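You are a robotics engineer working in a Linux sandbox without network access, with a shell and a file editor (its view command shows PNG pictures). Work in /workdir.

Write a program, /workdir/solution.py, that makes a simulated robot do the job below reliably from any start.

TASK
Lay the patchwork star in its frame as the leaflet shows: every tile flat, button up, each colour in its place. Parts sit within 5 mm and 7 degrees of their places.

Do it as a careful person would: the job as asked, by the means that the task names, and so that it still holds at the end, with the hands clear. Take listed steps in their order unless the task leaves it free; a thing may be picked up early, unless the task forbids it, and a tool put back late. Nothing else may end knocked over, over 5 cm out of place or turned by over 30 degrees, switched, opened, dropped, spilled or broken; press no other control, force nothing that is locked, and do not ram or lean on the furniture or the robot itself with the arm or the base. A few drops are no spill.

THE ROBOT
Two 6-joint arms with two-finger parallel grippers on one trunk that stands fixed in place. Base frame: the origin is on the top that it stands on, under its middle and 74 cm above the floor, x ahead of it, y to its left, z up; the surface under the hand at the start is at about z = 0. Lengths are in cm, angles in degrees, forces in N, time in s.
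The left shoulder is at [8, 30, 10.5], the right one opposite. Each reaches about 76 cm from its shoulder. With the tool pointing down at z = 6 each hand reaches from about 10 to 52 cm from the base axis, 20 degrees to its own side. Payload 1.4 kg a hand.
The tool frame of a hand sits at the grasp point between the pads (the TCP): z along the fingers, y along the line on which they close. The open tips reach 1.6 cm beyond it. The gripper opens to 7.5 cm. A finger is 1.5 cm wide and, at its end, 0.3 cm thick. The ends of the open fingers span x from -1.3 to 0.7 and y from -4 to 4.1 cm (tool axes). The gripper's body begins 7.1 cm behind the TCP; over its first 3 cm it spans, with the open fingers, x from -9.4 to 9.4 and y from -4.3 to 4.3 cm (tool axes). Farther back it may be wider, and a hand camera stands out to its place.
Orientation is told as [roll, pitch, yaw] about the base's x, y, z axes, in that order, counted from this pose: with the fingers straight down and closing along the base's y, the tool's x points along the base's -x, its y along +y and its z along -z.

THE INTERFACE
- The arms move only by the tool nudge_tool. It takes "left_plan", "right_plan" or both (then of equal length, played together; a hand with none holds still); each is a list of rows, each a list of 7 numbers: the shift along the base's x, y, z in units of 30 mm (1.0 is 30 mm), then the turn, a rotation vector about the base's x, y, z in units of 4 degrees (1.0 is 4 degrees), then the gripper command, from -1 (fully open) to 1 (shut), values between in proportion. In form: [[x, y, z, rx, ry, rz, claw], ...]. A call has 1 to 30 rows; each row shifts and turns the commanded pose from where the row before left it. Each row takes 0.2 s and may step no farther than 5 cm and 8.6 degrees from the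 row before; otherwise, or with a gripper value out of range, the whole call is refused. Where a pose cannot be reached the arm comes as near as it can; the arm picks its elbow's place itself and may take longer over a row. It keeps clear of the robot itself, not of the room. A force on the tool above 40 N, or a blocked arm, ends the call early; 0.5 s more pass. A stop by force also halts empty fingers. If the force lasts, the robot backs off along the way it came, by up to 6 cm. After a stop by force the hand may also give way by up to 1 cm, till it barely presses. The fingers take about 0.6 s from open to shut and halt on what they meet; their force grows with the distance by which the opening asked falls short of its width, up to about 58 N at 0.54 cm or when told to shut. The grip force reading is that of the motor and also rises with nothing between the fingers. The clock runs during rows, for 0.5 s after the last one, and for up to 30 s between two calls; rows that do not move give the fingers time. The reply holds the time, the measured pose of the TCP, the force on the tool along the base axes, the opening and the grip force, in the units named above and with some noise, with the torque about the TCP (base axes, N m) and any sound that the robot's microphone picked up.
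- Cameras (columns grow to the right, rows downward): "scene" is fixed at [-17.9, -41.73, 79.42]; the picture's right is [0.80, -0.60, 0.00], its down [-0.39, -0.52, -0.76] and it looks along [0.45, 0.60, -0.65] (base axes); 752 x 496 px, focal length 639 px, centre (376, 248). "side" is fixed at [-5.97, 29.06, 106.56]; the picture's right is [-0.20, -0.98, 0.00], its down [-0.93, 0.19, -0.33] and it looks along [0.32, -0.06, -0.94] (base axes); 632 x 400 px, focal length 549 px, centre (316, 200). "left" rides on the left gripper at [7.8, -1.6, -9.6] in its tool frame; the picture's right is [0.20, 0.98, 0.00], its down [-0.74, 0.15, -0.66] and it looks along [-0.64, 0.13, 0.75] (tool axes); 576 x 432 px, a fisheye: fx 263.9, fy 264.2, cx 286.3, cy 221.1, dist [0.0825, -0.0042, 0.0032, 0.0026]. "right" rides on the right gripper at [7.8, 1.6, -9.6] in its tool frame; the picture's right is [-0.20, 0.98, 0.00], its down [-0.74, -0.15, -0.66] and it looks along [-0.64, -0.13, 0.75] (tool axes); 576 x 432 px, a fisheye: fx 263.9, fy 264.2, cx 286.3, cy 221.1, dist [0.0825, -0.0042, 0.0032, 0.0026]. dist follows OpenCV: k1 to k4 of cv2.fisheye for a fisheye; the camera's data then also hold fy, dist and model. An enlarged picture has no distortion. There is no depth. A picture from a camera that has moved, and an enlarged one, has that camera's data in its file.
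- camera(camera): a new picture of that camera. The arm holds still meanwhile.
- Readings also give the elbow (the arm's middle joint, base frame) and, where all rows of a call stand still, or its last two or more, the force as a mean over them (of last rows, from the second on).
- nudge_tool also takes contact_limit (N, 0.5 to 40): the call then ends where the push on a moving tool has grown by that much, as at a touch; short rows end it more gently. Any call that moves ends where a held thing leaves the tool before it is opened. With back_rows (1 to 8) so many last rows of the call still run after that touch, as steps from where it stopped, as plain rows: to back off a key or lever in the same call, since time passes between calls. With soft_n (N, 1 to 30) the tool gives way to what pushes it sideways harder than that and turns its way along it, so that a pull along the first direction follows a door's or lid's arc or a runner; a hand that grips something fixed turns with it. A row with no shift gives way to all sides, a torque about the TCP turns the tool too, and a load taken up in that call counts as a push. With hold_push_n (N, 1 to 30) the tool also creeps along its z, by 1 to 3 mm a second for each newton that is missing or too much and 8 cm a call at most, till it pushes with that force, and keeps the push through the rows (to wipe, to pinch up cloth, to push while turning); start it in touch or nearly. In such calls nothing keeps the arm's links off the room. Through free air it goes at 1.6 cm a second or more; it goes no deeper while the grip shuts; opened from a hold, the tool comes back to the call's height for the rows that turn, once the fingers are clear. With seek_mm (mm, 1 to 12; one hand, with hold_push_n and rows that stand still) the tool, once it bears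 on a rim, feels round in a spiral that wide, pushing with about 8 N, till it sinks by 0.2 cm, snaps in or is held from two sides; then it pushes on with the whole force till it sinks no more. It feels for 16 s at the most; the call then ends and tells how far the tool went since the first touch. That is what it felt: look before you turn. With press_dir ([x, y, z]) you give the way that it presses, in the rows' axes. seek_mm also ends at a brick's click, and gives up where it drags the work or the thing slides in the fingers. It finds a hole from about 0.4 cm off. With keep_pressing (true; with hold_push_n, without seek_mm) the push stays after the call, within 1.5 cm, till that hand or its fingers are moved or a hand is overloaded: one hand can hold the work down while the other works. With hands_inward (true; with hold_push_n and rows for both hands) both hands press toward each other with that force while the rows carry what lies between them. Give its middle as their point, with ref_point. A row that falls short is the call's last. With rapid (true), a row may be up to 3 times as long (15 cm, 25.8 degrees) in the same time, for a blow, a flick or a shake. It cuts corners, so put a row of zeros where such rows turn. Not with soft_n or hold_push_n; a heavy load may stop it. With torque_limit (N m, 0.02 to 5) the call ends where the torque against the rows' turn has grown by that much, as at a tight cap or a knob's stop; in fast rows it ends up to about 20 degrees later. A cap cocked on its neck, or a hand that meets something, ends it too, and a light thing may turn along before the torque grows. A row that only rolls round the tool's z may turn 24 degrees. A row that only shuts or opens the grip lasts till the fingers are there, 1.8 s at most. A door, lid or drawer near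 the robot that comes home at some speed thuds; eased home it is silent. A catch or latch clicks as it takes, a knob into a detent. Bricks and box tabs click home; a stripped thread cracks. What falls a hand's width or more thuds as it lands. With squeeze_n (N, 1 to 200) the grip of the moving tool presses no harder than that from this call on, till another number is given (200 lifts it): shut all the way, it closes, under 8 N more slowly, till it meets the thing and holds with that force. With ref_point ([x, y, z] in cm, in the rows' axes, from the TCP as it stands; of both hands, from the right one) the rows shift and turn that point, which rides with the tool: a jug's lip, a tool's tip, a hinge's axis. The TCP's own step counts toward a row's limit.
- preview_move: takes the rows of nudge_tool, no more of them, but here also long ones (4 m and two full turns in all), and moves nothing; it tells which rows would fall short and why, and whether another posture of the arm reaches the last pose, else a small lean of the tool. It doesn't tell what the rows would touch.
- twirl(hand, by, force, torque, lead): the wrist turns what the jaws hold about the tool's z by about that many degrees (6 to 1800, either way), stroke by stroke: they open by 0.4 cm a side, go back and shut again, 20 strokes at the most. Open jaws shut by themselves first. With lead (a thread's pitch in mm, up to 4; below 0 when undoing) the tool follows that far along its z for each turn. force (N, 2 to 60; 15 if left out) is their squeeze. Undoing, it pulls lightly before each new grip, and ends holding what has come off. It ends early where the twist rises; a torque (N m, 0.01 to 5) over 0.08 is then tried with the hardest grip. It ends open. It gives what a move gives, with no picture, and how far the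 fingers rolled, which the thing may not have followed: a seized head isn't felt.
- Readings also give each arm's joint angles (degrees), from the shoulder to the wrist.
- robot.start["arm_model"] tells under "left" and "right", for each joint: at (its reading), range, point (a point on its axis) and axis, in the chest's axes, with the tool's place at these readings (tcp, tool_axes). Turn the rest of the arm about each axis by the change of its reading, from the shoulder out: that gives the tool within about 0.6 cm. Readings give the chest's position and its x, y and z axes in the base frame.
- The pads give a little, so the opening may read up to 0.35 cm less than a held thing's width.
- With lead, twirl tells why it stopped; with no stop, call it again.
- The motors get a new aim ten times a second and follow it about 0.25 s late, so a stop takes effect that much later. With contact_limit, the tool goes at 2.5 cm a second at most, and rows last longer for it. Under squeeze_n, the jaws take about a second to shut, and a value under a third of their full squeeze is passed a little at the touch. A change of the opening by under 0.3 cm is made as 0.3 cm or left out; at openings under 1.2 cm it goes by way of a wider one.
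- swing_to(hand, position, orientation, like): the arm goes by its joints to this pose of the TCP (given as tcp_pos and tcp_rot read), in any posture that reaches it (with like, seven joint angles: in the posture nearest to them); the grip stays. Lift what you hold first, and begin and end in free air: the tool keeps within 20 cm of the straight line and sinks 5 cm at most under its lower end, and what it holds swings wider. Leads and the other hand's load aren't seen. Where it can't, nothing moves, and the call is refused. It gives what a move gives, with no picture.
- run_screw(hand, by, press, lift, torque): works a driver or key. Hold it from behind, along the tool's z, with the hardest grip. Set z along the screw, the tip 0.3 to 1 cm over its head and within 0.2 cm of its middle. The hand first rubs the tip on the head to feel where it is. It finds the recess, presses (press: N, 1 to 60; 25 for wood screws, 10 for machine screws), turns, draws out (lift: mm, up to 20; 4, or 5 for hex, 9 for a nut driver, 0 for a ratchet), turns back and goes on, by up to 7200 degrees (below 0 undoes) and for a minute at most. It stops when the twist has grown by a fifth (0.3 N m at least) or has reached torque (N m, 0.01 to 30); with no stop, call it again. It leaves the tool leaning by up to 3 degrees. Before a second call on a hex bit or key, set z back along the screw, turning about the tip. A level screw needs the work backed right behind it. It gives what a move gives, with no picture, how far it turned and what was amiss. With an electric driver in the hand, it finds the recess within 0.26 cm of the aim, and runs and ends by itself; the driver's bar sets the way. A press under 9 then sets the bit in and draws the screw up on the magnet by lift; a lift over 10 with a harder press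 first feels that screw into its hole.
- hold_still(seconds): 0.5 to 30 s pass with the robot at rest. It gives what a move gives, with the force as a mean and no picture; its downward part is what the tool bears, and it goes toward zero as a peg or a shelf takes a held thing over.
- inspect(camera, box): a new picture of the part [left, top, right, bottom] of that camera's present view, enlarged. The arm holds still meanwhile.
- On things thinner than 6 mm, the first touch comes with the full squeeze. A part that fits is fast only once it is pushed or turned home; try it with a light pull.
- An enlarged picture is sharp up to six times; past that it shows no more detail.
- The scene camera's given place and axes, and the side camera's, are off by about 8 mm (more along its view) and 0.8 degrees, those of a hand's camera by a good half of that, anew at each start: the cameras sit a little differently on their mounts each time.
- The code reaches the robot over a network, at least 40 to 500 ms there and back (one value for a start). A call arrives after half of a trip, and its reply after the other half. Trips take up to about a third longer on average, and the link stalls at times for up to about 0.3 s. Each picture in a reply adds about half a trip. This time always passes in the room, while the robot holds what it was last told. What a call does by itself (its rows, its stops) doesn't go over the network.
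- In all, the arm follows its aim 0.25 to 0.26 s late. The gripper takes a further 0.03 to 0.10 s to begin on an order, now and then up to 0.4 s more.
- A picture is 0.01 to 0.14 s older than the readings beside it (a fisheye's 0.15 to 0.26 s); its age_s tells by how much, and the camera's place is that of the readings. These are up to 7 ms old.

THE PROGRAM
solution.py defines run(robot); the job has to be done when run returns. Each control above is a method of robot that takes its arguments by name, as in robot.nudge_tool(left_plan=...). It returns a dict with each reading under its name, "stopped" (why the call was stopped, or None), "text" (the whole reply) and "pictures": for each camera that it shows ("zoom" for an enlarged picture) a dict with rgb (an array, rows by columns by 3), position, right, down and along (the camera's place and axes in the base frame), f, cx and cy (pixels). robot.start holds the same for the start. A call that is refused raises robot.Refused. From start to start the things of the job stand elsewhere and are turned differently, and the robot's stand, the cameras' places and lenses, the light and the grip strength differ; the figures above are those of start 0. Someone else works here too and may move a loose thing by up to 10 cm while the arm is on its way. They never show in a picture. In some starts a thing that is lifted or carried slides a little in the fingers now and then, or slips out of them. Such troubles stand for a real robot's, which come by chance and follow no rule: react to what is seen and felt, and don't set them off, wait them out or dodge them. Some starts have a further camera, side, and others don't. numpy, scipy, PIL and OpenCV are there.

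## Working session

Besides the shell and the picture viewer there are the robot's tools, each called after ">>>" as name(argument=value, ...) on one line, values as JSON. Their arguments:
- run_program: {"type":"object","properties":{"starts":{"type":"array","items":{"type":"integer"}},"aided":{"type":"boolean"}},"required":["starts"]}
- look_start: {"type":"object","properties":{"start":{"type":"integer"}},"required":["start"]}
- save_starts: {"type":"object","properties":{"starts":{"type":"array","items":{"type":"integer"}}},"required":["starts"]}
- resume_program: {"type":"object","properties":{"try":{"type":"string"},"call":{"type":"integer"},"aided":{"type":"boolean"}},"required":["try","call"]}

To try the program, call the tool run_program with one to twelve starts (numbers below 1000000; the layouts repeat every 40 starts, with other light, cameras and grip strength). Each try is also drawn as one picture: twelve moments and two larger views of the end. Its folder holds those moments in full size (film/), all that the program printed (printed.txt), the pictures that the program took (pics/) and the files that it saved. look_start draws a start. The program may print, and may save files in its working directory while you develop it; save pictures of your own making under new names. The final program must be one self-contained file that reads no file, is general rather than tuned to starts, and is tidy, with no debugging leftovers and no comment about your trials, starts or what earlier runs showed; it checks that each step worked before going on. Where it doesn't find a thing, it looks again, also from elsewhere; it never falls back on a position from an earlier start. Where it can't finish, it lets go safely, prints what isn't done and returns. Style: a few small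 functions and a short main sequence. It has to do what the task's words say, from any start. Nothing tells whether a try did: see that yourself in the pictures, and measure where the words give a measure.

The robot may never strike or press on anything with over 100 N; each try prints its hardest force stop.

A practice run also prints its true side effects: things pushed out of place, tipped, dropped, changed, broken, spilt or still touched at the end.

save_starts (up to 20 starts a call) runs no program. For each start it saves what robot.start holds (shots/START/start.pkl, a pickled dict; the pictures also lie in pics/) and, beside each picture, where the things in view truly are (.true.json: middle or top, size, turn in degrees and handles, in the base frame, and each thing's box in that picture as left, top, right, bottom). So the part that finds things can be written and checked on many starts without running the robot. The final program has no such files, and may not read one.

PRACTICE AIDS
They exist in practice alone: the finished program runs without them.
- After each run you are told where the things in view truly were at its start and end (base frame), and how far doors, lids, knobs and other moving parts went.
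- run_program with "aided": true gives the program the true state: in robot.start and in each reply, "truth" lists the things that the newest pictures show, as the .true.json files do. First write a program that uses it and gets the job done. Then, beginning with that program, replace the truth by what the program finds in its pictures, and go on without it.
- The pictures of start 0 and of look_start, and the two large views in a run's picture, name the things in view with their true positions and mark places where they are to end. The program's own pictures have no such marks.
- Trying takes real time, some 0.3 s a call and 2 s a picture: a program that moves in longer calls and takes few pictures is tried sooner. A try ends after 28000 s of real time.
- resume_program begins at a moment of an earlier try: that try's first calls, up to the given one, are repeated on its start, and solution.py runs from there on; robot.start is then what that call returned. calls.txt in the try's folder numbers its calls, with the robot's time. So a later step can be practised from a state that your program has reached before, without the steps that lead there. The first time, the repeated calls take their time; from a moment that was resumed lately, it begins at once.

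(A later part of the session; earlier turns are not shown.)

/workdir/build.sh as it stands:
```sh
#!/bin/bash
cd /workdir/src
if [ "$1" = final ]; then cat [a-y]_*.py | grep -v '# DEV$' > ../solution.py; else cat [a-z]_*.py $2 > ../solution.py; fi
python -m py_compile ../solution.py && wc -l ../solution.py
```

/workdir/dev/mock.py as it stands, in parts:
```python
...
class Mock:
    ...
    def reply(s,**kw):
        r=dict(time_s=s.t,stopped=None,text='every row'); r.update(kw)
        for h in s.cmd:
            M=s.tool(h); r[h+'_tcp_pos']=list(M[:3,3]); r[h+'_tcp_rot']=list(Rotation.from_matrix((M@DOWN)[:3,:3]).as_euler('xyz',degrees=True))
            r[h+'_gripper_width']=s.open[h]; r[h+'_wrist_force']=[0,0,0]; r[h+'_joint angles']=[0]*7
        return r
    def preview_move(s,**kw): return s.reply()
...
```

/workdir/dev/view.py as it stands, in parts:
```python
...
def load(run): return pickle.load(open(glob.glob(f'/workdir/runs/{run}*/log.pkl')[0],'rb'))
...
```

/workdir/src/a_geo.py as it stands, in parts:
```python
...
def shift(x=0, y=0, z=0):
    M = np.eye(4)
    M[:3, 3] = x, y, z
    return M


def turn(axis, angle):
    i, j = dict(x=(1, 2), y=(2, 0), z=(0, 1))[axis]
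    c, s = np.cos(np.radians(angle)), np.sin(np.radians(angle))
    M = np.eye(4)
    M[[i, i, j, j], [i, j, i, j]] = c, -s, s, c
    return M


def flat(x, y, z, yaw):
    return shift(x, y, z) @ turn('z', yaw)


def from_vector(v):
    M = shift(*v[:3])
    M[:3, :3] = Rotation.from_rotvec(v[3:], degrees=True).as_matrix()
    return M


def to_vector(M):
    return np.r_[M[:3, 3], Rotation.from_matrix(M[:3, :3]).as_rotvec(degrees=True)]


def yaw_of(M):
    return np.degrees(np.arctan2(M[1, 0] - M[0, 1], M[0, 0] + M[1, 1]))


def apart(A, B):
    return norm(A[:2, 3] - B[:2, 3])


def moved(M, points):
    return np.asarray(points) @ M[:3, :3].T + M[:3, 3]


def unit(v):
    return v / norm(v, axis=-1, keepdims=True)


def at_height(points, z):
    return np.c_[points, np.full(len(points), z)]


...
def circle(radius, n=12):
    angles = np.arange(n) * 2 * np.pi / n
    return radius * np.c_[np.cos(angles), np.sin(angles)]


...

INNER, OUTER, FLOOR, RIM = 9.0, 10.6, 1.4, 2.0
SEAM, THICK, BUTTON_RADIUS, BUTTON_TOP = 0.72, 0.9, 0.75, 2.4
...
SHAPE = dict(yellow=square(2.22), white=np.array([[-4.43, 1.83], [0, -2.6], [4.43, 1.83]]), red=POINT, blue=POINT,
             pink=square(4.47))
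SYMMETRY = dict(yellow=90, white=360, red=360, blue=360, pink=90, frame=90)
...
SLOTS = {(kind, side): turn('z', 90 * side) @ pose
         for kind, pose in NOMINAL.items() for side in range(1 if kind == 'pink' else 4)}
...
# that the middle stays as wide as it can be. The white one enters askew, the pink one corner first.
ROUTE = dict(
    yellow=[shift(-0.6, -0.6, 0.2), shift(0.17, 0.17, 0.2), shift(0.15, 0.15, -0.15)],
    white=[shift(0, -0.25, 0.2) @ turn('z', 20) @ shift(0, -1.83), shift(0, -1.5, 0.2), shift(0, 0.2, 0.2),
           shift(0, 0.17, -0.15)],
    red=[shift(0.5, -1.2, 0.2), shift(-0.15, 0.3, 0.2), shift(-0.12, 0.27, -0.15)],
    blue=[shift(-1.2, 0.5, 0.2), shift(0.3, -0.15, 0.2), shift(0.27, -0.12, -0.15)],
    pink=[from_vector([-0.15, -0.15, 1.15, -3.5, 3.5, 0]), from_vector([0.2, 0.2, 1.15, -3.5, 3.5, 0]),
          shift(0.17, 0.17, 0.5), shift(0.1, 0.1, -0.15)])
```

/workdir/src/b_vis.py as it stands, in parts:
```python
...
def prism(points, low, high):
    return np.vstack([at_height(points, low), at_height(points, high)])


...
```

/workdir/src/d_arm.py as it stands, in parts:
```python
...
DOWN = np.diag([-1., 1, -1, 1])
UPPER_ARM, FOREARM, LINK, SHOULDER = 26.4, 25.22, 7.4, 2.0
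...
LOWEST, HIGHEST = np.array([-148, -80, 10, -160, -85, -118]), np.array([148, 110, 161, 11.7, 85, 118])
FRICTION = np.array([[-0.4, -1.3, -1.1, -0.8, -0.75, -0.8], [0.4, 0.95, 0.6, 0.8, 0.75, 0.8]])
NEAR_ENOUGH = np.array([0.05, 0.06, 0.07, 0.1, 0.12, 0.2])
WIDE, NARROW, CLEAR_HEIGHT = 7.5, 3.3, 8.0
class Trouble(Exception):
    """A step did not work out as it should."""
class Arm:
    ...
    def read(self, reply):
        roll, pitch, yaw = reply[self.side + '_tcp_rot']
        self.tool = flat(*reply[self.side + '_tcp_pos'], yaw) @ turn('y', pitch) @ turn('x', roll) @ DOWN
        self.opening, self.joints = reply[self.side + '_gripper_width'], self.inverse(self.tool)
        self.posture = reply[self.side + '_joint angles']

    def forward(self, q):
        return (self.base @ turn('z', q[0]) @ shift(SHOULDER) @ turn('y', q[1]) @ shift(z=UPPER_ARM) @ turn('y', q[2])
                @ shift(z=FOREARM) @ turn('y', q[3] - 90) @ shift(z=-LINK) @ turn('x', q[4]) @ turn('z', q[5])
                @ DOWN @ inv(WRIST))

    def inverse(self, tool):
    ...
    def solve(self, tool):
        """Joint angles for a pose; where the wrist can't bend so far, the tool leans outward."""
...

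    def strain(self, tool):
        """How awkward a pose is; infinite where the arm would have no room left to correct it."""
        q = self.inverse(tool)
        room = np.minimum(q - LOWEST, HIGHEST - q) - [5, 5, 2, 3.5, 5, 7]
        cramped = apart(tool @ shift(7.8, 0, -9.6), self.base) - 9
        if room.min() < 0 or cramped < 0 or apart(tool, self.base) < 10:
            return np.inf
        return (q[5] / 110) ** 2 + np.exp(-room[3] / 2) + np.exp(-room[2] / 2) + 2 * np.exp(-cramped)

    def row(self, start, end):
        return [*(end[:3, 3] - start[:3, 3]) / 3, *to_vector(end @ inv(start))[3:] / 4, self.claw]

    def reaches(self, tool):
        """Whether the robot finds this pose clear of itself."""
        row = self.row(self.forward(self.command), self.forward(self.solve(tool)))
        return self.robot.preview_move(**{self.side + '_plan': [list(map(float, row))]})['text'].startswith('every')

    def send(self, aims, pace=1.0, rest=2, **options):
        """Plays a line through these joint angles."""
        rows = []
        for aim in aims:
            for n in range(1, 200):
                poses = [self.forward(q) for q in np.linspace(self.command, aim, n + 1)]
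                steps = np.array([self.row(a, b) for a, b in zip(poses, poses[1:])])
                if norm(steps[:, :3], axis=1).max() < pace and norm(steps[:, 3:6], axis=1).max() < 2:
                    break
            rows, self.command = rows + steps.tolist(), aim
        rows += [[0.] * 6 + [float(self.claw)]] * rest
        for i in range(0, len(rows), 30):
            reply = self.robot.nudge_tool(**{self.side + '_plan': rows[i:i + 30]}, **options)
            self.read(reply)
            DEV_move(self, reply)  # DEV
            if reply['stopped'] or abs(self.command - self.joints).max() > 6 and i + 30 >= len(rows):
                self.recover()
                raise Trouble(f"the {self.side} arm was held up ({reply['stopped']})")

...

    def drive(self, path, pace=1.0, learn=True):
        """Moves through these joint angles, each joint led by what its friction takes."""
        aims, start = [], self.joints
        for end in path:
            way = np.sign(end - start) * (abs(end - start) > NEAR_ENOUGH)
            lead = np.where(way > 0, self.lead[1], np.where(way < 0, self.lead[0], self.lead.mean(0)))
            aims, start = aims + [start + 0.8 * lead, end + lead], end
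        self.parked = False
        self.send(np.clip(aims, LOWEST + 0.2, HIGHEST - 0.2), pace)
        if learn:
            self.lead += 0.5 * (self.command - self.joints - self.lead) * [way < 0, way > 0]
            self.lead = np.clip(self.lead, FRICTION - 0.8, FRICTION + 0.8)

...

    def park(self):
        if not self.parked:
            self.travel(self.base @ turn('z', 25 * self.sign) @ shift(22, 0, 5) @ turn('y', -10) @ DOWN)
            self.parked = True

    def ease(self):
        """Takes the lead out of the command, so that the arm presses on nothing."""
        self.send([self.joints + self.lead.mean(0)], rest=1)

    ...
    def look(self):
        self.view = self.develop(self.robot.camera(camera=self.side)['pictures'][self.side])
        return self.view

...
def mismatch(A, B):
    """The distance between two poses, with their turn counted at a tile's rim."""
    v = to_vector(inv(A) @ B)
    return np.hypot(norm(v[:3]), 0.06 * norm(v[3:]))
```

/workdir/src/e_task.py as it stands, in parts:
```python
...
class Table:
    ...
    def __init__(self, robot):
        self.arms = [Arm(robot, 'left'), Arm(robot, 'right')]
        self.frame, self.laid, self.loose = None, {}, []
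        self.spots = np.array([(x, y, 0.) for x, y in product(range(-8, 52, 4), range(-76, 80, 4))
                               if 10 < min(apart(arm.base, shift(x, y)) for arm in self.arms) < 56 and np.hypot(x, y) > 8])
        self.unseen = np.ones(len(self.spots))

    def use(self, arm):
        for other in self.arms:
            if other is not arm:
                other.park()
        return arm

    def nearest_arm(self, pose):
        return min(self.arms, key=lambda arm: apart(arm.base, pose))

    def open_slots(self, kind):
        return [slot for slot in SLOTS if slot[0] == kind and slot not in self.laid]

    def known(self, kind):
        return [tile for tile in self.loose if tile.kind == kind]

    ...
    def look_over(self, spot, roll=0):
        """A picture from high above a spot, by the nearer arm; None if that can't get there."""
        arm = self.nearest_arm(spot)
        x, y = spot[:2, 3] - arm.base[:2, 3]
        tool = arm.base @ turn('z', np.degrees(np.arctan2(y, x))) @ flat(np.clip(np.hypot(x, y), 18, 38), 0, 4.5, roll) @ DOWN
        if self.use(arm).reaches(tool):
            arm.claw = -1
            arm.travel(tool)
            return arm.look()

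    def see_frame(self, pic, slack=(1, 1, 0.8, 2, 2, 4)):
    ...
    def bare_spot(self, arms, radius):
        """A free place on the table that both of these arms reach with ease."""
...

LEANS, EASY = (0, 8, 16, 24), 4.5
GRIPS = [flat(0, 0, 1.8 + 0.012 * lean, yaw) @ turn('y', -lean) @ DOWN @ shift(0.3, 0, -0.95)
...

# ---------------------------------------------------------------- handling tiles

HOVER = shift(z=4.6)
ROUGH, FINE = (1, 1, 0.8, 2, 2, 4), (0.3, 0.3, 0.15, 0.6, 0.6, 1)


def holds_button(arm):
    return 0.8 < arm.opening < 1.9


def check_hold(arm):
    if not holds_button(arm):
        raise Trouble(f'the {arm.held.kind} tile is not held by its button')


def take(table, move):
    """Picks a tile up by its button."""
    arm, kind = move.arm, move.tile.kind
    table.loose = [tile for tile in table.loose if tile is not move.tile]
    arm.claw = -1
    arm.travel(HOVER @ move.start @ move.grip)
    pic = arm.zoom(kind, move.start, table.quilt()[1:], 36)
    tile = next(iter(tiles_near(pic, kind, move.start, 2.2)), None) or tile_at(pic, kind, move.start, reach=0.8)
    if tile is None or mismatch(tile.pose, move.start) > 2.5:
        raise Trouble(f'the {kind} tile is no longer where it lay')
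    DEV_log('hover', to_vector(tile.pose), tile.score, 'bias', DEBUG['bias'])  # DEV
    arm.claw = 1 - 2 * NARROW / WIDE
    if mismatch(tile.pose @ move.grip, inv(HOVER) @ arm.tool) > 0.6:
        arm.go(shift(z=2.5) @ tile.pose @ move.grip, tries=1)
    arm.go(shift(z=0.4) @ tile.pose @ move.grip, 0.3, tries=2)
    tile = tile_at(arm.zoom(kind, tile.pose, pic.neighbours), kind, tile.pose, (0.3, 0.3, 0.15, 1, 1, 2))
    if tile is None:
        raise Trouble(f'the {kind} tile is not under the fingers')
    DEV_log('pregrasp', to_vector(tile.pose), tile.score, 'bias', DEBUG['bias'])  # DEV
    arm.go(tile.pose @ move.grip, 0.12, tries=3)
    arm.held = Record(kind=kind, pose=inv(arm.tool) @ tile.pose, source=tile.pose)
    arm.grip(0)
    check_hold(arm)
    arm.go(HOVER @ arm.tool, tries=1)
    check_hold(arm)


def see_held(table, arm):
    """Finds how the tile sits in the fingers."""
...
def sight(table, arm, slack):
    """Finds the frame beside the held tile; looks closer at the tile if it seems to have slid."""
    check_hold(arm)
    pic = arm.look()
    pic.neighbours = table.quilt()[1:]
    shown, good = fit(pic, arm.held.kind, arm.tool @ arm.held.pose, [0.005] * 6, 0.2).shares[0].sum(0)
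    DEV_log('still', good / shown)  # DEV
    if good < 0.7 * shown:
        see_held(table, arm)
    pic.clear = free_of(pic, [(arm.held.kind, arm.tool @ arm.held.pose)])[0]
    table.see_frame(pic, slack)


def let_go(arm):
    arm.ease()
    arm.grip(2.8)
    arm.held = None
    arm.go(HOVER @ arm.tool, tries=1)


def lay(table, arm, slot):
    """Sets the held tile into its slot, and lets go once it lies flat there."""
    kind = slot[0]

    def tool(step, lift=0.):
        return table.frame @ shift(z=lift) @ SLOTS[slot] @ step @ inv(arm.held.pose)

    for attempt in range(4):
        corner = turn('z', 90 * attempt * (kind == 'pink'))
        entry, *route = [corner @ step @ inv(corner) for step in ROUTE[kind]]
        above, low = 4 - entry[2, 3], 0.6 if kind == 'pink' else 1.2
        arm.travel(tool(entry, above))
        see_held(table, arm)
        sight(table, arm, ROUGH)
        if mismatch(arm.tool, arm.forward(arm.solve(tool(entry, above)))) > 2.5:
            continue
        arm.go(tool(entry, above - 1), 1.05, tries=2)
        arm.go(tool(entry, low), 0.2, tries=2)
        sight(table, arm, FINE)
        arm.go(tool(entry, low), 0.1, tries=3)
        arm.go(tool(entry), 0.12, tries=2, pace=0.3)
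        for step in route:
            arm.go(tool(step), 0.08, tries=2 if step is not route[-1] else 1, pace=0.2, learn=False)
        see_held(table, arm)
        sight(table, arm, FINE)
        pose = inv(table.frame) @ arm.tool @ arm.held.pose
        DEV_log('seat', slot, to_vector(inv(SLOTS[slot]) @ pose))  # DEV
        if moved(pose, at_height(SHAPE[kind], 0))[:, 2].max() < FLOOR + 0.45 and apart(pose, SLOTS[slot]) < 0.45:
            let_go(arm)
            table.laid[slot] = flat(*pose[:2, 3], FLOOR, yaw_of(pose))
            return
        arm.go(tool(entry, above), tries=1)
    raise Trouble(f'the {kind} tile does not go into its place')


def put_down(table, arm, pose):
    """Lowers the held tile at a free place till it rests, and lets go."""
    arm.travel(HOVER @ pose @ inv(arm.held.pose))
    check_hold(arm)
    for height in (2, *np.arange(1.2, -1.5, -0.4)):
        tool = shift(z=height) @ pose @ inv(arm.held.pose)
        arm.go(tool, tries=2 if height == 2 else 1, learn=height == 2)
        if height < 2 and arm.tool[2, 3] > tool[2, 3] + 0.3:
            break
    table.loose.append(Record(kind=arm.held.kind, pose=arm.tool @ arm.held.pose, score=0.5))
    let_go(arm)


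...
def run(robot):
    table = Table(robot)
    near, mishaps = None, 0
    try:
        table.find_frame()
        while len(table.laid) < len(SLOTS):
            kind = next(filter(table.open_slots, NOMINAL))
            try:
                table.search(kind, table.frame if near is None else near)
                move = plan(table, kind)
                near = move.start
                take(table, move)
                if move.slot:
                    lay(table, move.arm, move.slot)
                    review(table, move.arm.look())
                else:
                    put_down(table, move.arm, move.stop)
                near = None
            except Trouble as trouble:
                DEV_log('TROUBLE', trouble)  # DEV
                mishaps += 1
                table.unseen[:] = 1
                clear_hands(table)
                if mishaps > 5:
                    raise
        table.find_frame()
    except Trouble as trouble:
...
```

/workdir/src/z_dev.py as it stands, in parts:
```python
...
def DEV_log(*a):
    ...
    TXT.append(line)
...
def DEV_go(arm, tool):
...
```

```bash
cd /workdir; cp -r src src_bak2; python - <<'EOF'
import re
def sub(f,a,b):
    s=open(f).read(); assert s.count(a)==1,(f,a,s.count(a)); open(f,'w').write(s.replace(a,b))
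def between(f,a,b,new):
    s=open(f).read(); i=s.index(a); j=s.index(b,i) if b else len(s); open(f,'w').write(s[:i]+new+s[j:])
f='src/a_geo.py'
sub(f,'9.0, 10.6, 1.4, 2.0','9.0, 10.6, 1.2, 2.0')
between(f,'ROUTE = dict(',None,'''ROUTE = dict(
    yellow=[shift(-0.7, -0.7), shift(-0.25, -0.25), shift(0.2, 0.2, -0.1)],
    white=[shift(0, -0.25) @ turn('z', 20) @ shift(0, -1.83), shift(0, -1.5), shift(0, -0.4), shift(0, 0.25, -0.1)],
    red=[shift(0.55, -1.3), shift(0.15, -0.4), shift(-0.15, 0.33, -0.1)],
    blue=[shift(-1.3, 0.55), shift(-0.4, 0.15), shift(0.33, -0.15, -0.1)],
    pink=[from_vector([-0.25, -0.25, 1, -3.5, 3.5, 0]), from_vector([0.25, 0.25, 1, -3.5, 3.5, 0]),
          shift(0.2, 0.2, 0.5), shift(0.1, 0.1, -0.15)])
''')
f='src/d_arm.py'
sub(f,"FRICTION = np.array([[-0.4, -1.3, -1.1, -0.8, -0.75, -0.8], [0.4, 0.95, 0.6, 0.8, 0.75, 0.8]])","FRICTION = np.array([[-0.45, -1.55, -1.1, -1.1, -0.95, -0.8], [0.5, 1.1, 0.9, 1.1, 0.95, 0.75]])")
between(f,'    def strain(','    def row(','''    def strain(self, tool):
        """How awkward a pose is; infinite where the arm would have no room left to correct it."""
        q = self.inverse(tool)
        room = np.minimum(q - LOWEST, HIGHEST - q) - [5, 5, 2, 3.5, 5, 7]
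        if room.min() < 0:
            return np.inf
        cramped = apart(tool @ shift(7.8, -4 * self.sign, -9.6), self.base) - 10
        return (q[5] / 110) ** 2 + np.exp(-room[3] / 2) + np.exp(-room[2] / 2) + 2 * np.logaddexp(0, -cramped)

''')
between(f,'    def reaches(','    def send(','''    def is_clear(self, path):
        """Whether the robot can go through these joint angles without meeting itself."""
        poses = [self.forward(q) for q in [self.command, *path]]
        rows = np.array([self.row(a, b) for a, b in zip(poses, poses[1:])]).tolist()
        return self.robot.preview_move(**{self.side + '_plan': rows})['text'].startswith('every')

''')
sub(f,"""            if reply['stopped'] or abs(self.command - self.joints).max() > 6 and i + 30 >= len(rows):
""","""            behind = i + 30 >= len(rows) and abs(self.command - self.joints).max() > 7
            if reply['stopped'] or behind or 'out of reach' in reply['text']:
""")
between(f,'    def drive(','    def park(','''    def load(self, q):
        """How much more friction each joint has in this posture: the shoulder's grows with the reach."""
        reach = UPPER_ARM * np.sin(np.radians(q[1])) + FOREARM * np.sin(np.radians(q[1] + q[2]))
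        return np.array([1, 0.1 + max(reach, 15) / 34, 1, 1, 1, 1])

    def drive(self, path, pace=1.0, learn=False):
        """Moves through these joint angles, each joint led by what its friction takes."""
        aims, start = [], self.joints
        for end in path:
            way = np.sign(end - start) * (abs(end - start) > NEAR_ENOUGH)
            lead = np.where(way > 0, self.lead[1], np.where(way < 0, self.lead[0], self.lead.mean(0)))
            aims, start = aims + [start + 0.8 * lead * self.load(start), end + lead * self.load(end)], end
        self.parked = False
        self.send(np.clip(aims, LOWEST + 0.2, HIGHEST - 0.2), pace)
        if learn:
            self.lead += 0.35 * ((self.command - self.joints) / self.load(start) - self.lead) * [way < 0, way > 0]
            self.lead = np.clip(self.lead, FRICTION - 0.8, FRICTION + 0.8)

    def go(self, tool, within=0.1, tries=4, pace=0.5, learn=True):
        """Goes straight to a nearby pose, and corrects till the readings agree."""
        q = self.solve(tool)
        for _ in range(tries):
            if mismatch(self.tool, self.forward(q)) < within:
                break
            self.drive([q], pace, learn)
        DEV_go(self, tool)  # DEV

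    def route(self, tool, *further):
        """A clear way up, round the arm's own base and down to a pose in the air; None if there is none."""
        level = max(self.tool[2, 3], tool[2, 3], CLEAR_HEIGHT)
        for farthest in (70, 22):
            out, back = (self.solve(self.roomy(M, level, farthest)) for M in (self.tool, tool))
            arc = [self.forward(q) for q in np.linspace(out, back, 2 + int(abs(back - out)[:3].max() / 15))]
            path = [self.joints]
            for M in [shift(z=level - M[2, 3]) @ M for M in [self.tool, *arc, tool]] + [tool]:
                if mismatch(M, self.forward(path[-1])) > 0.4 and abs(self.solve(M) - path[-1]).max() > 0.8:
                    path.append(self.solve(M))
            path = path[1:] or [self.solve(tool)]
            if self.is_clear(path + [self.solve(M) for M in further]):
                return path

    def roomy(self, tool, level, farthest):
        """The nearest pose at this level that is far enough out for the hand to turn."""
        reach = apart(tool, self.base)
        outward = unit(tool[:2, 3] - self.base[:2, 3]) * (np.clip(reach, 19, farthest) - reach)
        return shift(*outward, level - tool[2, 3]) @ tool

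    def travel(self, tool):
        path = self.route(tool)
        if not path:
            raise Trouble(f'the {self.side} arm finds no clear way')
        self.drive(path)

''')
sub(f,"self.send([self.joints + self.lead.mean(0)], rest=1)","self.send([self.joints + self.lead.mean(0) * self.load(self.joints)], rest=1)")
f='src/e_task.py'
sub(f,"if 10 < min(","if 8 < min(")
sub(f,"""        if self.use(arm).reaches(tool):
            arm.claw = -1
            arm.travel(tool)
            return arm.look()
""","""        path = self.use(arm).route(tool)
        if path:
            arm.claw = -1
            arm.drive(path)
            return arm.look()
""")
between(f,'LEANS, EASY','# ---------------------------------------------------------------- handling','''HOVER = shift(z=4.6)
LEANS, YAWS = np.array(list(product((0, 8, 16, 24, -15, -30), range(0, 360, 15)))).T
GRIPS = [flat(0, 0, 1.8 + 0.012 * max(lean, 0), yaw) @ turn('y', -lean) @ DOWN @ shift(0.3, 0, -0.95)
         for lean, yaw in zip(LEANS, YAWS)]
GRIP_COSTS, DETOUR = np.where(LEANS > 0, LEANS ** 2 / 100, -LEANS / 12), 2.5


def strains(arms, poses):
    """For each arm and grip, how awkward it is to hold a tile at all of these poses."""
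    return np.array([[max(arm.strain(pose @ grip) for pose in poses) for grip in GRIPS] for arm in arms])


def slot_strains(table, slot):
    """The same for laying a tile. Fingers that lean inward would touch the buttons beside it."""
    route = [table.frame @ SLOTS[slot] @ step for step in ROUTE[slot[0]]]
    return strains(table.arms, [shift(z=1) @ route[0], route[-1]]) + np.where(LEANS < 0, np.inf, 0)


def turns_of(kind, pose):
    """The poses in which a tile looks the same."""
    return [pose @ turn('z', angle) for angle in range(0, 360, SYMMETRY[kind])]


def pick_costs(arms, kind, pose):
    return np.array([strains(arms, [shift(z=0.3) @ M]) + GRIP_COSTS for M in turns_of(kind, pose)])


def choose(table, tile, costs, most=50, margin=1.0):
    """The cheapest way of taking a tile that keeps the robot clear of itself; None if there is none."""
    tried = []
    for index in np.argsort(costs, axis=None)[:(costs < most).sum()]:
        way, side, grip = np.unravel_index(index, costs.shape)
        arm, start = table.arms[side], turns_of(tile.kind, tile.pose)[way]
        tool = start @ GRIPS[grip]
        if len(tried) < 40 and not any(arm is other and mismatch(tool, M) < 0.01 for other, M in tried):
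            tried.append((arm, tool))
            around = [shift(*point) @ tool for point in prism(circle(margin, 4), 4.6, 0)]
            if table.use(arm).route(HOVER @ tool, *around):
                DEV_log('plan', arm.side, costs.flat[index], 'tried', len(tried), 'lean', LEANS[grip], to_vector(start)[[0, 1, 2, 5]], arm.inverse(tool)[3:])  # DEV
                return Record(tile=tile, arm=arm, start=start, grip=GRIPS[grip], index=(side, grip), slot=None)


def relay(table, tile, picks, slot, ends):
    """A move that puts a tile on a bare spot from which it can be laid with ease; None if there is none."""
    arms = [table.nearest_arm(pose) for pose in (tile.pose, table.frame @ SLOTS[slot])]
    spot = table.bare_spot(arms, norm(SHAPE[tile.kind], axis=1).max() + 1.2)
    if spot is not None:
        stops = [spot @ turn('z', yaw) for yaw in range(0, 360, 30)]
        costs = np.array([strains(table.arms, [stop]) for stop in stops])
        costs += (costs + GRIP_COSTS + ends).min(axis=(1, 2), keepdims=True)
        move = choose(table, tile, picks + costs.min(0)) or choose(table, tile, picks + costs.min(0), margin=0.3)
        if move:
            move.stop = stops[costs[:, move.index[0], move.index[1]].argmin()]
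        return move


def plan(table, kind, insist):
    """Shares the open slots of a kind among its loose tiles, and gives the move to be made next."""
    tiles, slots = table.known(kind), table.open_slots(kind)
    picks = [pick_costs(table.arms, kind, tile.pose) for tile in tiles]
    ends = [slot_strains(table, slot) for slot in slots]
    least = np.add.outer([min(pick.min(), 50) for pick in picks], [min((end + GRIP_COSTS).min(), 50) for end in ends])
    excess = np.minimum([[(pick + end).min() for end in ends] for pick in picks] - least, DETOUR + 1)
    i, j = min(zip(*linear_sum_assignment(excess)),
               key=lambda pair: (apart(tiles[pair[0]].pose, table.frame) > 13, excess[pair]))
    move = choose(table, tiles[i], picks[i] + ends[j], 50 if insist else least[i, j] + DETOUR)
    if not move:
        move = relay(table, tiles[i], picks[i], slots[j], ends[j])
        if move:
            return move
        move = choose(table, tiles[i], picks[i] + ends[j], margin=0.3)
    if not move:
        table.loose = [other for other in table.loose if other is not tiles[i]]
        raise Trouble(f'a {kind} tile is out of reach')
    move.slot = slots[j]
    return move


''')
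sub(f,"""HOVER = shift(z=4.6)
ROUGH""","ROUGH")
sub(f,"good < 0.7 * shown","good < 0.6 * shown")
between(f,'def lay(','def put_down(','''def lay(table, arm, slot):
    """Sets the held tile into its slot, and lets go once it lies flat there."""
    kind = slot[0]

    def tool(step, lift=0.):
        return table.frame @ shift(z=lift) @ SLOTS[slot] @ step @ inv(arm.held.pose)

    for attempt in range(4):
        corner = turn('z', 90 * attempt * (kind == 'pink'))
        entry, *route, home = [corner @ step @ inv(corner) for step in ROUTE[kind]]
        above, low = 4 - entry[2, 3], 0.7 if kind == 'pink' else 1.4
        arm.travel(tool(entry, above))
        see_held(table, arm)
        sight(table, arm, ROUGH)
        if mismatch(arm.tool, arm.forward(arm.solve(tool(entry, above)))) > 2.5:
            continue
        arm.go(tool(entry, above - 1), 1.05, tries=2)
        arm.go(tool(entry, low), 0.2, tries=2)
        sight(table, arm, FINE)
        arm.go(tool(entry, low), 0.15, tries=3)
        for step in (entry, *route):
            arm.go(tool(step), 0.15, tries=2, pace=0.25, learn=False)
        for push in range(3):
            arm.go(tool(home), 0.08, tries=1, pace=0.2, learn=False)
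            see_held(table, arm)
            sight(table, arm, FINE)
            pose = inv(table.frame) @ arm.tool @ arm.held.pose
            short = -(inv(SLOTS[slot]) @ pose)[:2, 3] @ unit(home[:2, 3]) * (kind != 'pink')
            lies_flat = moved(pose, at_height(SHAPE[kind], 0))[:, 2].max() < FLOOR + 0.45
            DEV_log('seat', slot, to_vector(inv(SLOTS[slot]) @ pose), short, lies_flat)  # DEV
            if short < 0.05 or not lies_flat:
                break
        if lies_flat and apart(pose, SLOTS[slot]) < 0.4:
            let_go(arm)
            table.laid[slot] = flat(*pose[:2, 3], FLOOR, yaw_of(pose))
            return
        arm.go(tool(entry, above), tries=1)
    raise Trouble(f'the {kind} tile does not go into its place')


''')
sub(f,"    near, mishaps = None, 0","    near, mishaps, relayed = None, 0, False")
sub(f,"move = plan(table, kind)\n","move = plan(table, kind, relayed)\n")
sub(f,"                near = None\n","                near, relayed = None, not move.slot\n")
EOF
grep -n "1\.4" dev/mock.py; sed -n 1,200p dev/mock.py
```

```text
49:                t,H=s.held[h]; P=s.k[h].forward(q)@H; floor=1.4 if abs((inv(s.F)@P)[:2,3]).max()<9 else 0.
88:        rim=np.array([[-3.24,.1,-1.49],[-2.03,.03,-.07],[-.54,0,1.55],[.41,0,1.56],[.62,.2,1.63],[.58,.74,-1.16],[.59,1.52,-3.04],[-3,1.5,-4]])+[0,s.open[h]/2,0]
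"""Crude offline stand-in, for logic tests only."""
import sys,glob,pickle,json,time,os
os.makedirs('/workdir/runs/mock',exist_ok=True); os.chdir('/workdir/runs/mock')
exec(compile(open('/workdir/solution.py').read(),'solution.py','exec'))
COL=dict(yellow=(225,200,70),white=(235,233,228),red=(200,40,50),blue=(40,80,170),pink=(235,150,175)); WOOD=(165,120,65)
def layout(s):
    th={}
    for f in glob.glob(f'/workdir/shots/{s}/pics/*.true.json'):
        for t in json.load(open(f))['things']: th[tuple(t['centre'])]=t
    rng=np.random.default_rng(s); T=[]
    for t in th.values():
        k=t['name'].split()[0]
        if k=='patchwork': F=flat(*t['centre'][:2],0,t['yaw'])
        else: T.append([k,flat(*t['centre'][:2],t['foot_top_z'][0],rng.uniform(0,360))])
    small=np.array([M[:2,3] for k,M in T if k in('red','blue','yellow') and M[2,3]>.2]); lo=small.min(0)
    for k,n in (('yellow',4),('white',4),('red',4),('blue',4),('pink',1)):
        for p in [lo+(7.2*i,7.6*j) for i in (3,2,1,0) for j in (0,1,2)]+[(12,0),(12,-8),(12,8)]:
            if sum(t[0]==k for t in T)<n and all(norm(M[:2,3]-p)>5 for _,M in T): T.append([k,flat(*p,.5,rng.uniform(0,360))])
    return F,T
class Mock:
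    class Refused(Exception): pass
    def __init__(s,seed,events=()):
        s.F,s.T=layout(seed); d=pickle.load(open(f'/workdir/shots/{seed}/start.pkl','rb')); s.t=0; s.events=list(events); s.n=0
        s.cmd={};s.open={};s.held={};s.data={};s.mount={}
        for h in ('left','right'):
            r=d[h+'_tcp_rot']; s.cmd[h]=flat(*d[h+'_tcp_pos'],r[2])@turn('y',r[1])@turn('x',r[0])@DOWN; s.open[h]=7.5; s.held[h]=None
            s.data[h]=d['pictures'][h]; s.mount[h]=inv(s.cmd[h])@Picture(s.data[h]).pose
        s.k={h:Arm.__new__(Arm) for h in s.cmd}
        for h,a in s.k.items(): a.base=shift(6,30 if h=='left' else -30,10.5)
        s.q={h:s.k[h].inverse(s.cmd[h]) for h in s.cmd}
        s.start=s.reply(pictures={h:s.render(h) for h in s.cmd})
    def tool(s,h): return s.k[h].forward(s.q[h])
    def reply(s,**kw):
        r=dict(time_s=s.t,stopped=None,text='every row'); r.update(kw)
        for h in s.cmd:
            M=s.tool(h); r[h+'_tcp_pos']=list(M[:3,3]); r[h+'_tcp_rot']=list(Rotation.from_matrix((M@DOWN)[:3,:3]).as_euler('xyz',degrees=True))
            r[h+'_gripper_width']=s.open[h]; r[h+'_wrist_force']=[0,0,0]; r[h+'_joint angles']=[0]*7
        return r
    def preview_move(s,**kw): return s.reply()
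    def swing_to(s,hand,position,orientation,like=None):
        s.cmd[hand]=flat(*position,orientation[2])@turn('y',orientation[1])@turn('x',orientation[0])@DOWN; return s.reply()
    def nudge_tool(s,**kw):
        h='left' if 'left_plan' in kw else 'right'; rows=kw[h+'_plan']; s.t+=.8; assert 0<len(rows)<=30
        for r in rows:
            r=np.array(r); assert norm(r[:3])*3<=5 and norm(r[3:6])*4<=8.6 and abs(r[6])<=1; s.t+=.2
            M=s.cmd[h].copy(); M[:3,3]+=r[:3]*3; M[:3,:3]=from_vector(np.r_[0,0,0,r[3:6]*4])[:3,:3]@M[:3,:3]; s.cmd[h]=M
            c=s.k[h].inverse(M); q=np.clip(s.q[h],c-FRICTION[1],c-FRICTION[0]); want=(1-r[6])*3.75
            if s.held[h]:
                t,H=s.held[h]; P=s.k[h].forward(q)@H; floor=1.4 if abs((inv(s.F)@P)[:2,3]).max()<9 else 0.
                if P[2,3]<floor: q=s.k[h].inverse(shift(z=floor-P[2,3])@s.k[h].forward(q))
            s.q[h]=q
            if s.held[h]:
                t[1]=s.tool(h)@H
                if want>1.3: t[1]=flat(*t[1][:2,3],floor,yaw_of(t[1])); s.held[h]=None; s.open[h]=want
                elif s.events and s.events[0][0]=='slip' and s.n>=s.events[0][1] and t[1][2,3]>5:
                    s.events.pop(0); t[1]=flat(*t[1][:2,3],floor,yaw_of(t[1])); s.held[h]=None; s.open[h]=0; print('slip',t[0],t[1][:2,3]); return s.reply(stopped='lost')
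            else:
                s.open[h]=want
                for t in s.T:
                    if want<1.2 and norm((s.tool(h)@shift(-.3,0,.95))[:3,3]-(t[1]@shift(z=1.8))[:3,3])<.8: s.held[h]=(t,inv(s.tool(h))@t[1]); s.open[h]=1.2; s.n+=1
        if s.events and s.events[0][0]=='move' and s.n>=s.events[0][1] and not any(s.held.values()):
            e=s.events.pop(0); e[2](s)
        return s.reply()
    def camera(s,camera): s.t+=.3; return s.reply(pictures={camera:s.render(camera)})
    def inspect(s,camera,box): s.t+=.3; return s.reply(pictures=dict(zoom=s.render(camera,box)))
    def render(s,h,box=None):
        P=s.tool(h)@s.mount[h]; d=dict(s.data[h],position=P[:3,3],right=P[:3,0],down=P[:3,1],along=P[:3,2])
        if box:
            k=576/(box[2]-box[0]); d.update(rgb=np.zeros((576,576,3),np.uint8),f=d['f']*k,fy=d['f']*k,cx=(d['cx']-box[0])*k,cy=(d['cy']-box[1])*k,model=None)
        pic=Picture(d); im=np.zeros(d['rgb'].shape,np.uint8); im[:]=(105,165,130)
        def poly(M,pts,c):
            pts=moved(M,np.vstack([np.linspace(a,b,8) for a,b in sides(np.array(pts))]))
            if moved(inv(P),pts)[:,2].max()>1: cv2.fillPoly(im,[np.int32(np.clip(pic.project(pts),-5000,5000)*16)],c,cv2.LINE_AA,4)
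        def body(M,pts,z0,z1,side,top):
            e=(inv(M)@P)[:3,3]
            for (a,b),o in zip(sides(pts),outside(pts,e)):
                if o>0: poly(M,[[*a,z0],[*b,z0],[*b,z1],[*a,z1]],side)
            poly(M,at_height(pts,z1),top)
        body(s.F,square(OUTER),0,RIM,(80,70,50),(170,115,85)); keep=im.copy(); poly(s.F,at_height(square(INNER),FLOOR),(100,100,104)); m=np.zeros(im.shape[:2],np.uint8)
        cv2.fillPoly(m,[np.int32(np.clip(pic.project(moved(s.F,np.vstack([np.linspace(a,b,12) for a,b in sides(at_height(square(INNER),RIM))]))),-5000,5000)*16)],1,8,4); im[m==0]=keep[m==0]
        T=sorted(s.T,key=lambda t:(round(t[1][2,3]/.6),-apart(t[1],P)))
        for z0,z1 in ((0,SEAM),(SEAM,THICK)):
            for k,M in T:
                if M[2,3]<1.9: body(M,SHAPE[k]*(1-.01),z0,z1,WOOD if z0==0 else [.8*c for c in COL[k]],COL[k])
        for k,M in T:
            if M[2,3]>=1.9: body(M,SHAPE[k]*.99,0,SEAM,WOOD,WOOD); body(M,SHAPE[k]*.99,SEAM,THICK,[.8*c for c in COL[k]],COL[k])
            body(M,circle(.7),THICK,BUTTON_TOP,[.7*c for c in COL[k]],[.8*c for c in COL[k]])
        rim=np.array([[-3.24,.1,-1.49],[-2.03,.03,-.07],[-.54,0,1.55],[.41,0,1.56],[.62,.2,1.63],[.58,.74,-1.16],[.59,1.52,-3.04],[-3,1.5,-4]])+[0,s.open[h]/2,0]
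        for g in (1,-1): poly(s.tool(h),rim*[1,g,1],(45,45,45))
        if not box: im[350:]=50
        d['rgb']=np.uint8(np.clip(cv2.GaussianBlur(im,(0,0),.7)+np.random.normal(0,1.5,im.shape),0,255)); return d
    def verdict(s):
        out=[]
        for slot,M in SLOTS.items():
            E=[inv(s.F@M)@t[1] for t in s.T if t[0]==slot[0]]; E=min(E,key=lambda E:norm(E[:2,3])); y=SYMMETRY[slot[0]]
            out.append((norm(E[:2,3]),abs((yaw_of(E)+y/2)%y-y/2)))
        return np.max(out,0)
if __name__=='__main__':
    m=Mock(int(sys.argv[1]),eval(sys.argv[2]) if len(sys.argv)>2 else ()); run(m); print('verdict',m.verdict())
```

```bash
cd /workdir; sed -i 's/floor=1.4 if/floor=FLOOR if/' dev/mock.py; sed -i 's/shift(7.8, -4 \* self.sign, -9.6), self.base) - 10/shift(7.8, -1.6 * self.sign, -9.6), self.base) - 9.5/' src/d_arm.py; ./build.sh dev; cd dev; timeout 400 python mock.py 22 2>&1 | tail; grep -E "plan|TROUBLE" ../runs/mock/log.txt
```

```text
1023 ../solution.py
[507 p146 t806] TROUBLE the red tile does not go into its place
[577 p168 t894] TROUBLE the red tile does not go into its place
[646 p190 t980] TROUBLE the red tile does not go into its place
[715 p212 t1066] TROUBLE the red tile does not go into its place
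[783 p234 t1151] TROUBLE the red tile does not go into its place
[852 p256 t1237] TROUBLE the red tile does not go into its place
Not done: the red tile does not go into its place. Still open: ['red', 'red', 'blue', 'blue', 'blue', 'blue', 'pink']
real 112 cpu 144 sim 1263.7000000000698 {'preview_move': (129, 0), 'nudge_tool': (482, 1), 'camera': (150, 12), 'inspect': (105, 9)} from 03:00:58
verdict [ 29.43 137.44]
[45 p10 t84] plan right 0.01 tried 1 lean 0 [  38.95  -26.27    0.71 -118.62] [-16.73  -0.82  -4.95]
[98 p24 t178] plan right 0.01 tried 1 lean 0 [ 46.14 -41.59   0.75 106.84] [-4.84  0.54  2.92]
[126 p32 t220] plan right 0.44 tried 1 lean 0 [  14.82  -30.01    0.53 -151.71] [ -6.84  -0.21 -66.85]
[157 p40 t270] plan right 0.03 tried 1 lean 0 [ 31.69 -34.02   0.81 -11.94] [-21.21   0.11 -15.55]
[184 p48 t312] plan left 0.14 tried 1 lean 0 [  22.78   34.87    0.66 -160.02] [-20.9   -0.19  27.38]
[216 p56 t359] plan left 0.05 tried 1 lean 0 [32.43 26.17  0.84 18.1 ] [-20.72  -0.42 -16.47]
[245 p64 t404] plan right 0.20 tried 1 lean 0 [ 11.3   14.45   0.55 171.82] [  0.42  -0.23 -42.9 ]
[271 p72 t444] plan right 0.55 tried 1 lean 0 [  28.65   12.59    0.62 -140.66] [  1.28   0.92 -77.55]
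[333 p88 t542] plan right 0.02 tried 1 lean 0 [ 31.68 -41.53   0.71  32.  ] [-20.72   0.12   9.85]
[422 p115 t698] plan right 0.02 tried 1 lean 0 [  38.92  -33.97    0.63 -124.55] [-17.55   0.29  15.6 ]
[451 p124 t740] plan right 0.02 tried 1 lean 0 [ 46.05 -26.59   0.86 166.02] [-6.95  0.85 10.5 ]
[507 p146 t806] TROUBLE the red tile does not go into its place
[521 p146 t829] plan right 0.02 tried 1 lean 0 [ 46.25 -26.4    0.29 165.6 ] [-6.56  0.43  9.72]
[577 p168 t894] TROUBLE the red tile does not go into its place
[590 p168 t916] plan right 0.02 tried 1 lean 0 [ 46.43 -26.36   0.27 166.02] [-6.83  0.17  9.96]
[646 p190 t980] TROUBLE the red tile does not go into its place
[659 p190 t1002] plan right 0.02 tried 1 lean 0 [ 46.57 -26.33   0.3  166.78] [-5.79  0.41 10.73]
[715 p212 t1066] TROUBLE the red tile does not go into its place
[727 p212 t1086] plan right 0.02 tried 1 lean 0 [ 46.71 -26.28   0.29 167.29] [-5.11  0.35 11.14]
[783 p234 t1151] TROUBLE the red tile does not go into its place
[796 p234 t1172] plan right 0.02 tried 1 lean 0 [ 46.94 -26.23   0.29 168.12] [-5.33  0.61 11.97]
[852 p256 t1237] TROUBLE the red tile does not go into its place
```

```bash
cd /workdir; python - <<'EOF'
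def sub(f,a,b):
    s=open(f).read(); assert s.count(a)==1,(f,a,s.count(a)); open(f,'w').write(s.replace(a,b))
sub('src/d_arm.py',"""        cramped = apart(tool @ shift(7.8, -1.6 * self.sign, -9.6), self.base) - 9.5
""","""        corners = moved(inv(self.base) @ tool, [(7.8, -1.6 * self.sign, -9.6), (0, 7, -8), (0, -7, -8)])
        cramped = (norm(corners[:, :2], axis=1) - [9.5, 7.5, 7.5]).min()
""")
sub('dev/mock.py',"q=np.clip(s.q[h],c-FRICTION[1],c-FRICTION[0])","g=s.k[h].load(c); q=np.clip(s.q[h],c-FRICTION[1]*g,c-FRICTION[0]*g)")
EOF
grep -E "seat" runs/mock/log.txt | sed -n 8,24p; ./build.sh dev; cd dev; timeout 400 python mock.py 22 2>&1 | tail; grep -E "plan|TROUBLE|seat" ../runs/mock/log.txt | cut -c1-130
```

```text
[295 p79 t478] seat ('white', 3) [ 0.06  0.28 -0.03 -0.16 -0.18 -0.01] -0.28 True
[352 p95 t569] seat ('red', 1) [-0.22  0.39  0.06 -0.32 -0.26 -0.02] -0.44 True
[365 p100 t583] seat ('red', 1) [-0.16  0.4   0.11 -0.09 -0.2   0.03] -0.43 True
[378 p106 t596] seat ('red', 1) [-0.21  0.3   0.11 -0.37 -0.11 -0.01] -0.36 True
[443 p122 t728] seat ('red', 3) [-0.13  0.27 -0.02 -0.21 -0.21 -0.02] -0.30 True
[470 p131 t765] seat ('red', 2) [ 0.06  0.43  0.28  0.19  1.81 -0.62] -0.37 True
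[482 p136 t778] seat ('red', 2) [ 0.03  0.44  0.27  0.13  1.73 -0.57] -0.39 True
[494 p141 t790] seat ('red', 2) [ 0.05  0.41  0.28  0.12  1.68 -0.62] -0.35 True
[506 p146 t803] seat ('red', 2) [ 0.03  0.43  0.28  0.12  1.59 -0.62] -0.38 True
[540 p153 t853] seat ('red', 2) [ 0.05  0.42  0.27  0.3   1.6  -0.67] -0.36 True
[552 p158 t866] seat ('red', 2) [ 0.01  0.43  0.25  0.24  1.51 -0.59] -0.38 True
[564 p163 t878] seat ('red', 2) [ 0.02  0.41  0.26  0.14  1.79 -0.52] -0.37 True
[576 p168 t891] seat ('red', 2) [ 0.02  0.42  0.25  0.12  1.64 -0.58] -0.37 True
[609 p175 t939] seat ('red', 2) [ 0.07  0.43  0.28  0.35  1.65 -0.62] -0.36 True
[621 p180 t952] seat ('red', 2) [ 0.05  0.41  0.28  0.2   1.62 -0.6 ] -0.35 True
[633 p185 t965] seat ('red', 2) [ 0.02  0.43  0.28  0.2   1.69 -0.59] -0.38 True
[645 p190 t978] seat ('red', 2) [ 0.04  0.42  0.28  0.46  1.43 -0.62] -0.37 True
1024 ../solution.py
[502 p142 t836] TROUBLE the red tile does not go into its place
[631 p187 t993] TROUBLE the red tile does not go into its place
[701 p209 t1082] TROUBLE the red tile does not go into its place
[769 p231 t1167] TROUBLE the red tile does not go into its place
[837 p253 t1253] TROUBLE the red tile does not go into its place
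[906 p275 t1340] TROUBLE the red tile does not go into its place
Not done: the red tile does not go into its place. Still open: ['red', 'blue', 'blue', 'blue', 'blue', 'pink']
real 119 cpu 154 sim 1365.400000000083 {'preview_move': (143, 0), 'nudge_tool': (502, 1), 'camera': (161, 13), 'inspect': (113, 9)} from 03:03:05
verdict [ 29.43 137.44]
[45 p10 t89] plan right 0.00 tried 1 lean 0 [  39.    -26.27    0.83 -118.37] [-16.02  -0.32  -4.45]
[66 p17 t121] seat ('yellow', 3) [ 0.21  0.11 -0.06  0.07 -0.34 -0.16] -0.23 True
[103 p24 t194] plan right 0.01 tried 1 lean 0 [ 46.13 -41.6    0.76 106.98] [-4.39  0.06  2.85]
[123 p31 t225] seat ('yellow', 2) [ 0.19  0.2  -0.08  0.06 -0.    0.1 ] -0.27 True
[128 p32 t230] plan right 0.03 tried 1 lean 0 [ 31.7  -34.01   0.82 -12.16] [-21.54   0.51 -15.51]
[147 p39 t259] seat ('yellow', 1) [ 0.2   0.18 -0.05  0.16  0.02  0.05] -0.27 True
[152 p40 t264] plan right 3.47 tried 1 lean 0 [  14.81  -30.02    0.53 -151.18] [   1.06   -0.1  -110.49]
[177 p47 t321] seat ('yellow', 0) [ 0.21  0.21 -0.1  -0.11 -0.02  0.05] -0.30 True
[184 p48 t333] plan left 0.15 tried 1 lean 0 [  22.77   34.88    0.63 -160.28] [-21.47  -0.3   27.04]
[206 p55 t365] seat ('white', 1) [ 0.    0.17 -0.08  0.15  0.28 -0.03] -0.17 True
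[211 p56 t371] plan left 0.05 tried 1 lean 0 [32.43 26.18  0.85 18.16] [-21.08  -0.24 -16.33]
[233 p63 t403] seat ('white', 0) [-0.    0.24 -0.05  0.04 -0.03  0.11] -0.24 True
[240 p64 t415] plan right 0.20 tried 1 lean 0 [ 10.92  14.52   0.6  171.79] [  0.23  -0.   -43.31]
[263 p71 t453] seat ('white', 2) [ 0.02  0.19 -0.01 -0.1  -0.17  0.02] -0.19 True
[268 p72 t458] plan right 0.89 tried 1 lean 0 [  28.42   12.77    0.75 -141.61] [  3.02  -0.13 -94.14]
[290 p80 t488] seat ('white', 3) [ 0.01  0.26 -0.03  0.12 -0.03  0.03] -0.26 True
[331 p89 t564] plan right 0.02 tried 1 lean 0 [ 31.67 -41.51   0.73  31.8 ] [-21.29   0.46   9.84]
[351 p96 t593] seat ('red', 1) [-0.22  0.36  0.11 -0.47 -0.16 -0.03] -0.41 True
[365 p101 t609] seat ('red', 1) [-0.15  0.36  0.15 -0.19 -0.53  0.01] -0.39 True
[412 p110 t719] plan right 0.02 tried 1 lean 0 [  38.75  -34.02    0.74 -124.49] [-17.34  -0.1   15.54]
[431 p117 t745] seat ('red', 3) [-0.17  0.3  -0.05 -0.08 -0.13 -0.  ] -0.34 True
[446 p120 t769] plan right 0.02 tried 1 lean 0 [ 46.07 -26.58   0.83 165.63] [-7.24  0.87 10.14]
[465 p127 t794] seat ('red', 2) [ 0.06  0.43  0.3   0.18  1.7  -0.68] -0.37 True
[477 p132 t808] seat ('red', 2) [ 0.07  0.4   0.29  0.17  1.84 -0.59] -0.33 True
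[489 p137 t820] seat ('red', 2) [ 0.05  0.4   0.3   0.22  1.8  -0.56] -0.35 True
[501 p142 t833] seat ('red', 2) [ 0.06  0.4   0.28  0.38  1.6  -0.63] -0.34 True
[502 p142 t836] TROUBLE the red tile does not go into its place
[515 p142 t857] plan right 0.02 tried 1 lean 0 [ 46.3  -26.43   0.3  165.47] [-7.29  0.29  9.57]
[534 p149 t880] seat ('red', 2) [ 0.03  0.41  0.3  -0.09  1.83 -0.64] -0.36 True
[546 p154 t893] seat ('red', 2) [ 0.04  0.41  0.3   0.48  1.56 -0.7 ] -0.35 True
[558 p159 t906] seat ('red', 2) [ 0.02  0.41  0.28 -0.15  2.02 -0.67] -0.37 True
[570 p164 t919] seat ('red', 2) [ 0.06  0.39  0.3   0.36  1.64 -0.68] -0.33 True
[575 p165 t925] plan right 0.49 tried 1 lean 0 [ 24.56 -26.54   0.87  71.63] [-20.95   0.64  51.9 ]
[594 p172 t951] seat ('red', 0) [-0.35  0.37  0.18  0.02 -0.44 -0.13] -0.49 True
[606 p177 t964] seat ('red', 0) [-0.38  0.39  0.23 -0.1  -0.38 -0.12] -0.51 True
[618 p182 t977] seat ('red', 0) [-0.37  0.39  0.23  0.04 -0.49 -0.13] -0.51 True
[630 p187 t990] seat ('red', 0) [-0.36  0.37  0.26  0.16 -0.75 -0.09] -0.49 True
[631 p187 t993] TROUBLE the red tile does not go into its place
[644 p187 t1014] plan right 0.48 tried 1 lean 0 [ 24.71 -26.38   0.23  71.76] [-22.35   0.1   51.26]
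[664 p194 t1039] seat ('red', 0) [-0.36  0.38  0.2  -0.11 -0.12 -0.05] -0.50 True
[676 p199 t1052] seat ('red', 0) [-0.36  0.38  0.24  0.02 -0.6  -0.13] -0.49 True
[688 p204 t1066] seat ('red', 0) [-0.38  0.38  0.25  0.05 -0.54 -0.09] -0.50 True
[700 p209 t1079] seat ('red', 0) [-0.35  0.37  0.25 -0.01 -0.72 -0.09] -0.49 True
[701 p209 t1082] TROUBLE the red tile does not go into its place
[713 p209 t1101] plan right 0.48 tried 1 lean 0 [ 24.82 -26.19   0.22  72.02] [-22.47   0.04  51.06]
[732 p216 t1125] seat ('red', 0) [-0.38  0.38  0.24 -0.14 -0.4  -0.1 ] -0.50 True
[744 p221 t1138] seat ('red', 0) [-0.38  0.38  0.26 -0.07 -0.5  -0.1 ] -0.51 True
[756 p226 t1151] seat ('red', 0) [-0.38  0.4   0.24 -0.02 -0.49 -0.06] -0.52 True
[768 p231 t1164] seat ('red', 0) [-0.39  0.4   0.25  0.2  -0.57 -0.07] -0.53 True
[769 p231 t1167] TROUBLE the red tile does not go into its place
[781 p231 t1187] plan right 0.48 tried 1 lean 0 [ 24.93 -26.01   0.23  72.24] [-22.55  -0.18  50.72]
[800 p238 t1211] seat ('red', 0) [-0.38  0.38  0.25 -0.02 -0.63 -0.16] -0.50 True
[812 p243 t1224] seat ('red', 0) [-0.38  0.39  0.24 -0.01 -0.53 -0.06] -0.51 True
[824 p248 t1237] seat ('red', 0) [-0.38  0.38  0.26  0.07 -0.67 -0.05] -0.50 True
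[836 p253 t1250] seat ('red', 0) [-0.37  0.37  0.24  0.1  -0.61 -0.06] -0.49 True
[837 p253 t1253] TROUBLE the red tile does not go into its place
[849 p253 t1272] plan right 0.48 tried 1 lean 0 [ 25.04 -25.83   0.24  72.54] [-22.53  -0.06  50.76]
[869 p260 t1298] seat ('red', 0) [-0.38  0.38  0.21  0.02 -0.53 -0.17] -0.51 True
[881 p265 t1311] seat ('red', 0) [-0.38  0.38  0.24 -0.08 -0.59 -0.17] -0.50 True
[893 p270 t1324] seat ('red', 0) [-0.39  0.38  0.27  0.06 -0.43 -0.12] -0.51 True
[905 p275 t1337] seat ('red', 0) [-0.37  0.38  0.25  0.05 -0.51 -0.14] -0.50 True
[906 p275 t1340] TROUBLE the red tile does not go into its place
```

```bash
cd /workdir; python - <<'EOF'
def sub(f,a,b):
    s=open(f).read(); assert s.count(a)==1,(f,a,s.count(a)); open(f,'w').write(s.replace(a,b))
sub('dev/mock.py',"""            s.q[h]=q
""","""                for (k,i),S in SLOTS.items():
                    E=inv(s.F@S)@s.k[h].forward(q)@H; d=unit(ROUTE[k][-1][:2,3]); D=s.F@S
                    if k==t[0] and norm(E[:2,3])<.9 and E[2,3]<.5 and E[:2,3]@d>0: q=s.k[h].inverse(shift(*(D[:2,:2]@-E[:2,3]))@s.k[h].forward(q))
            s.q[h]=q
""")
EOF
./build.sh dev
```

```text
1024 ../solution.py
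```

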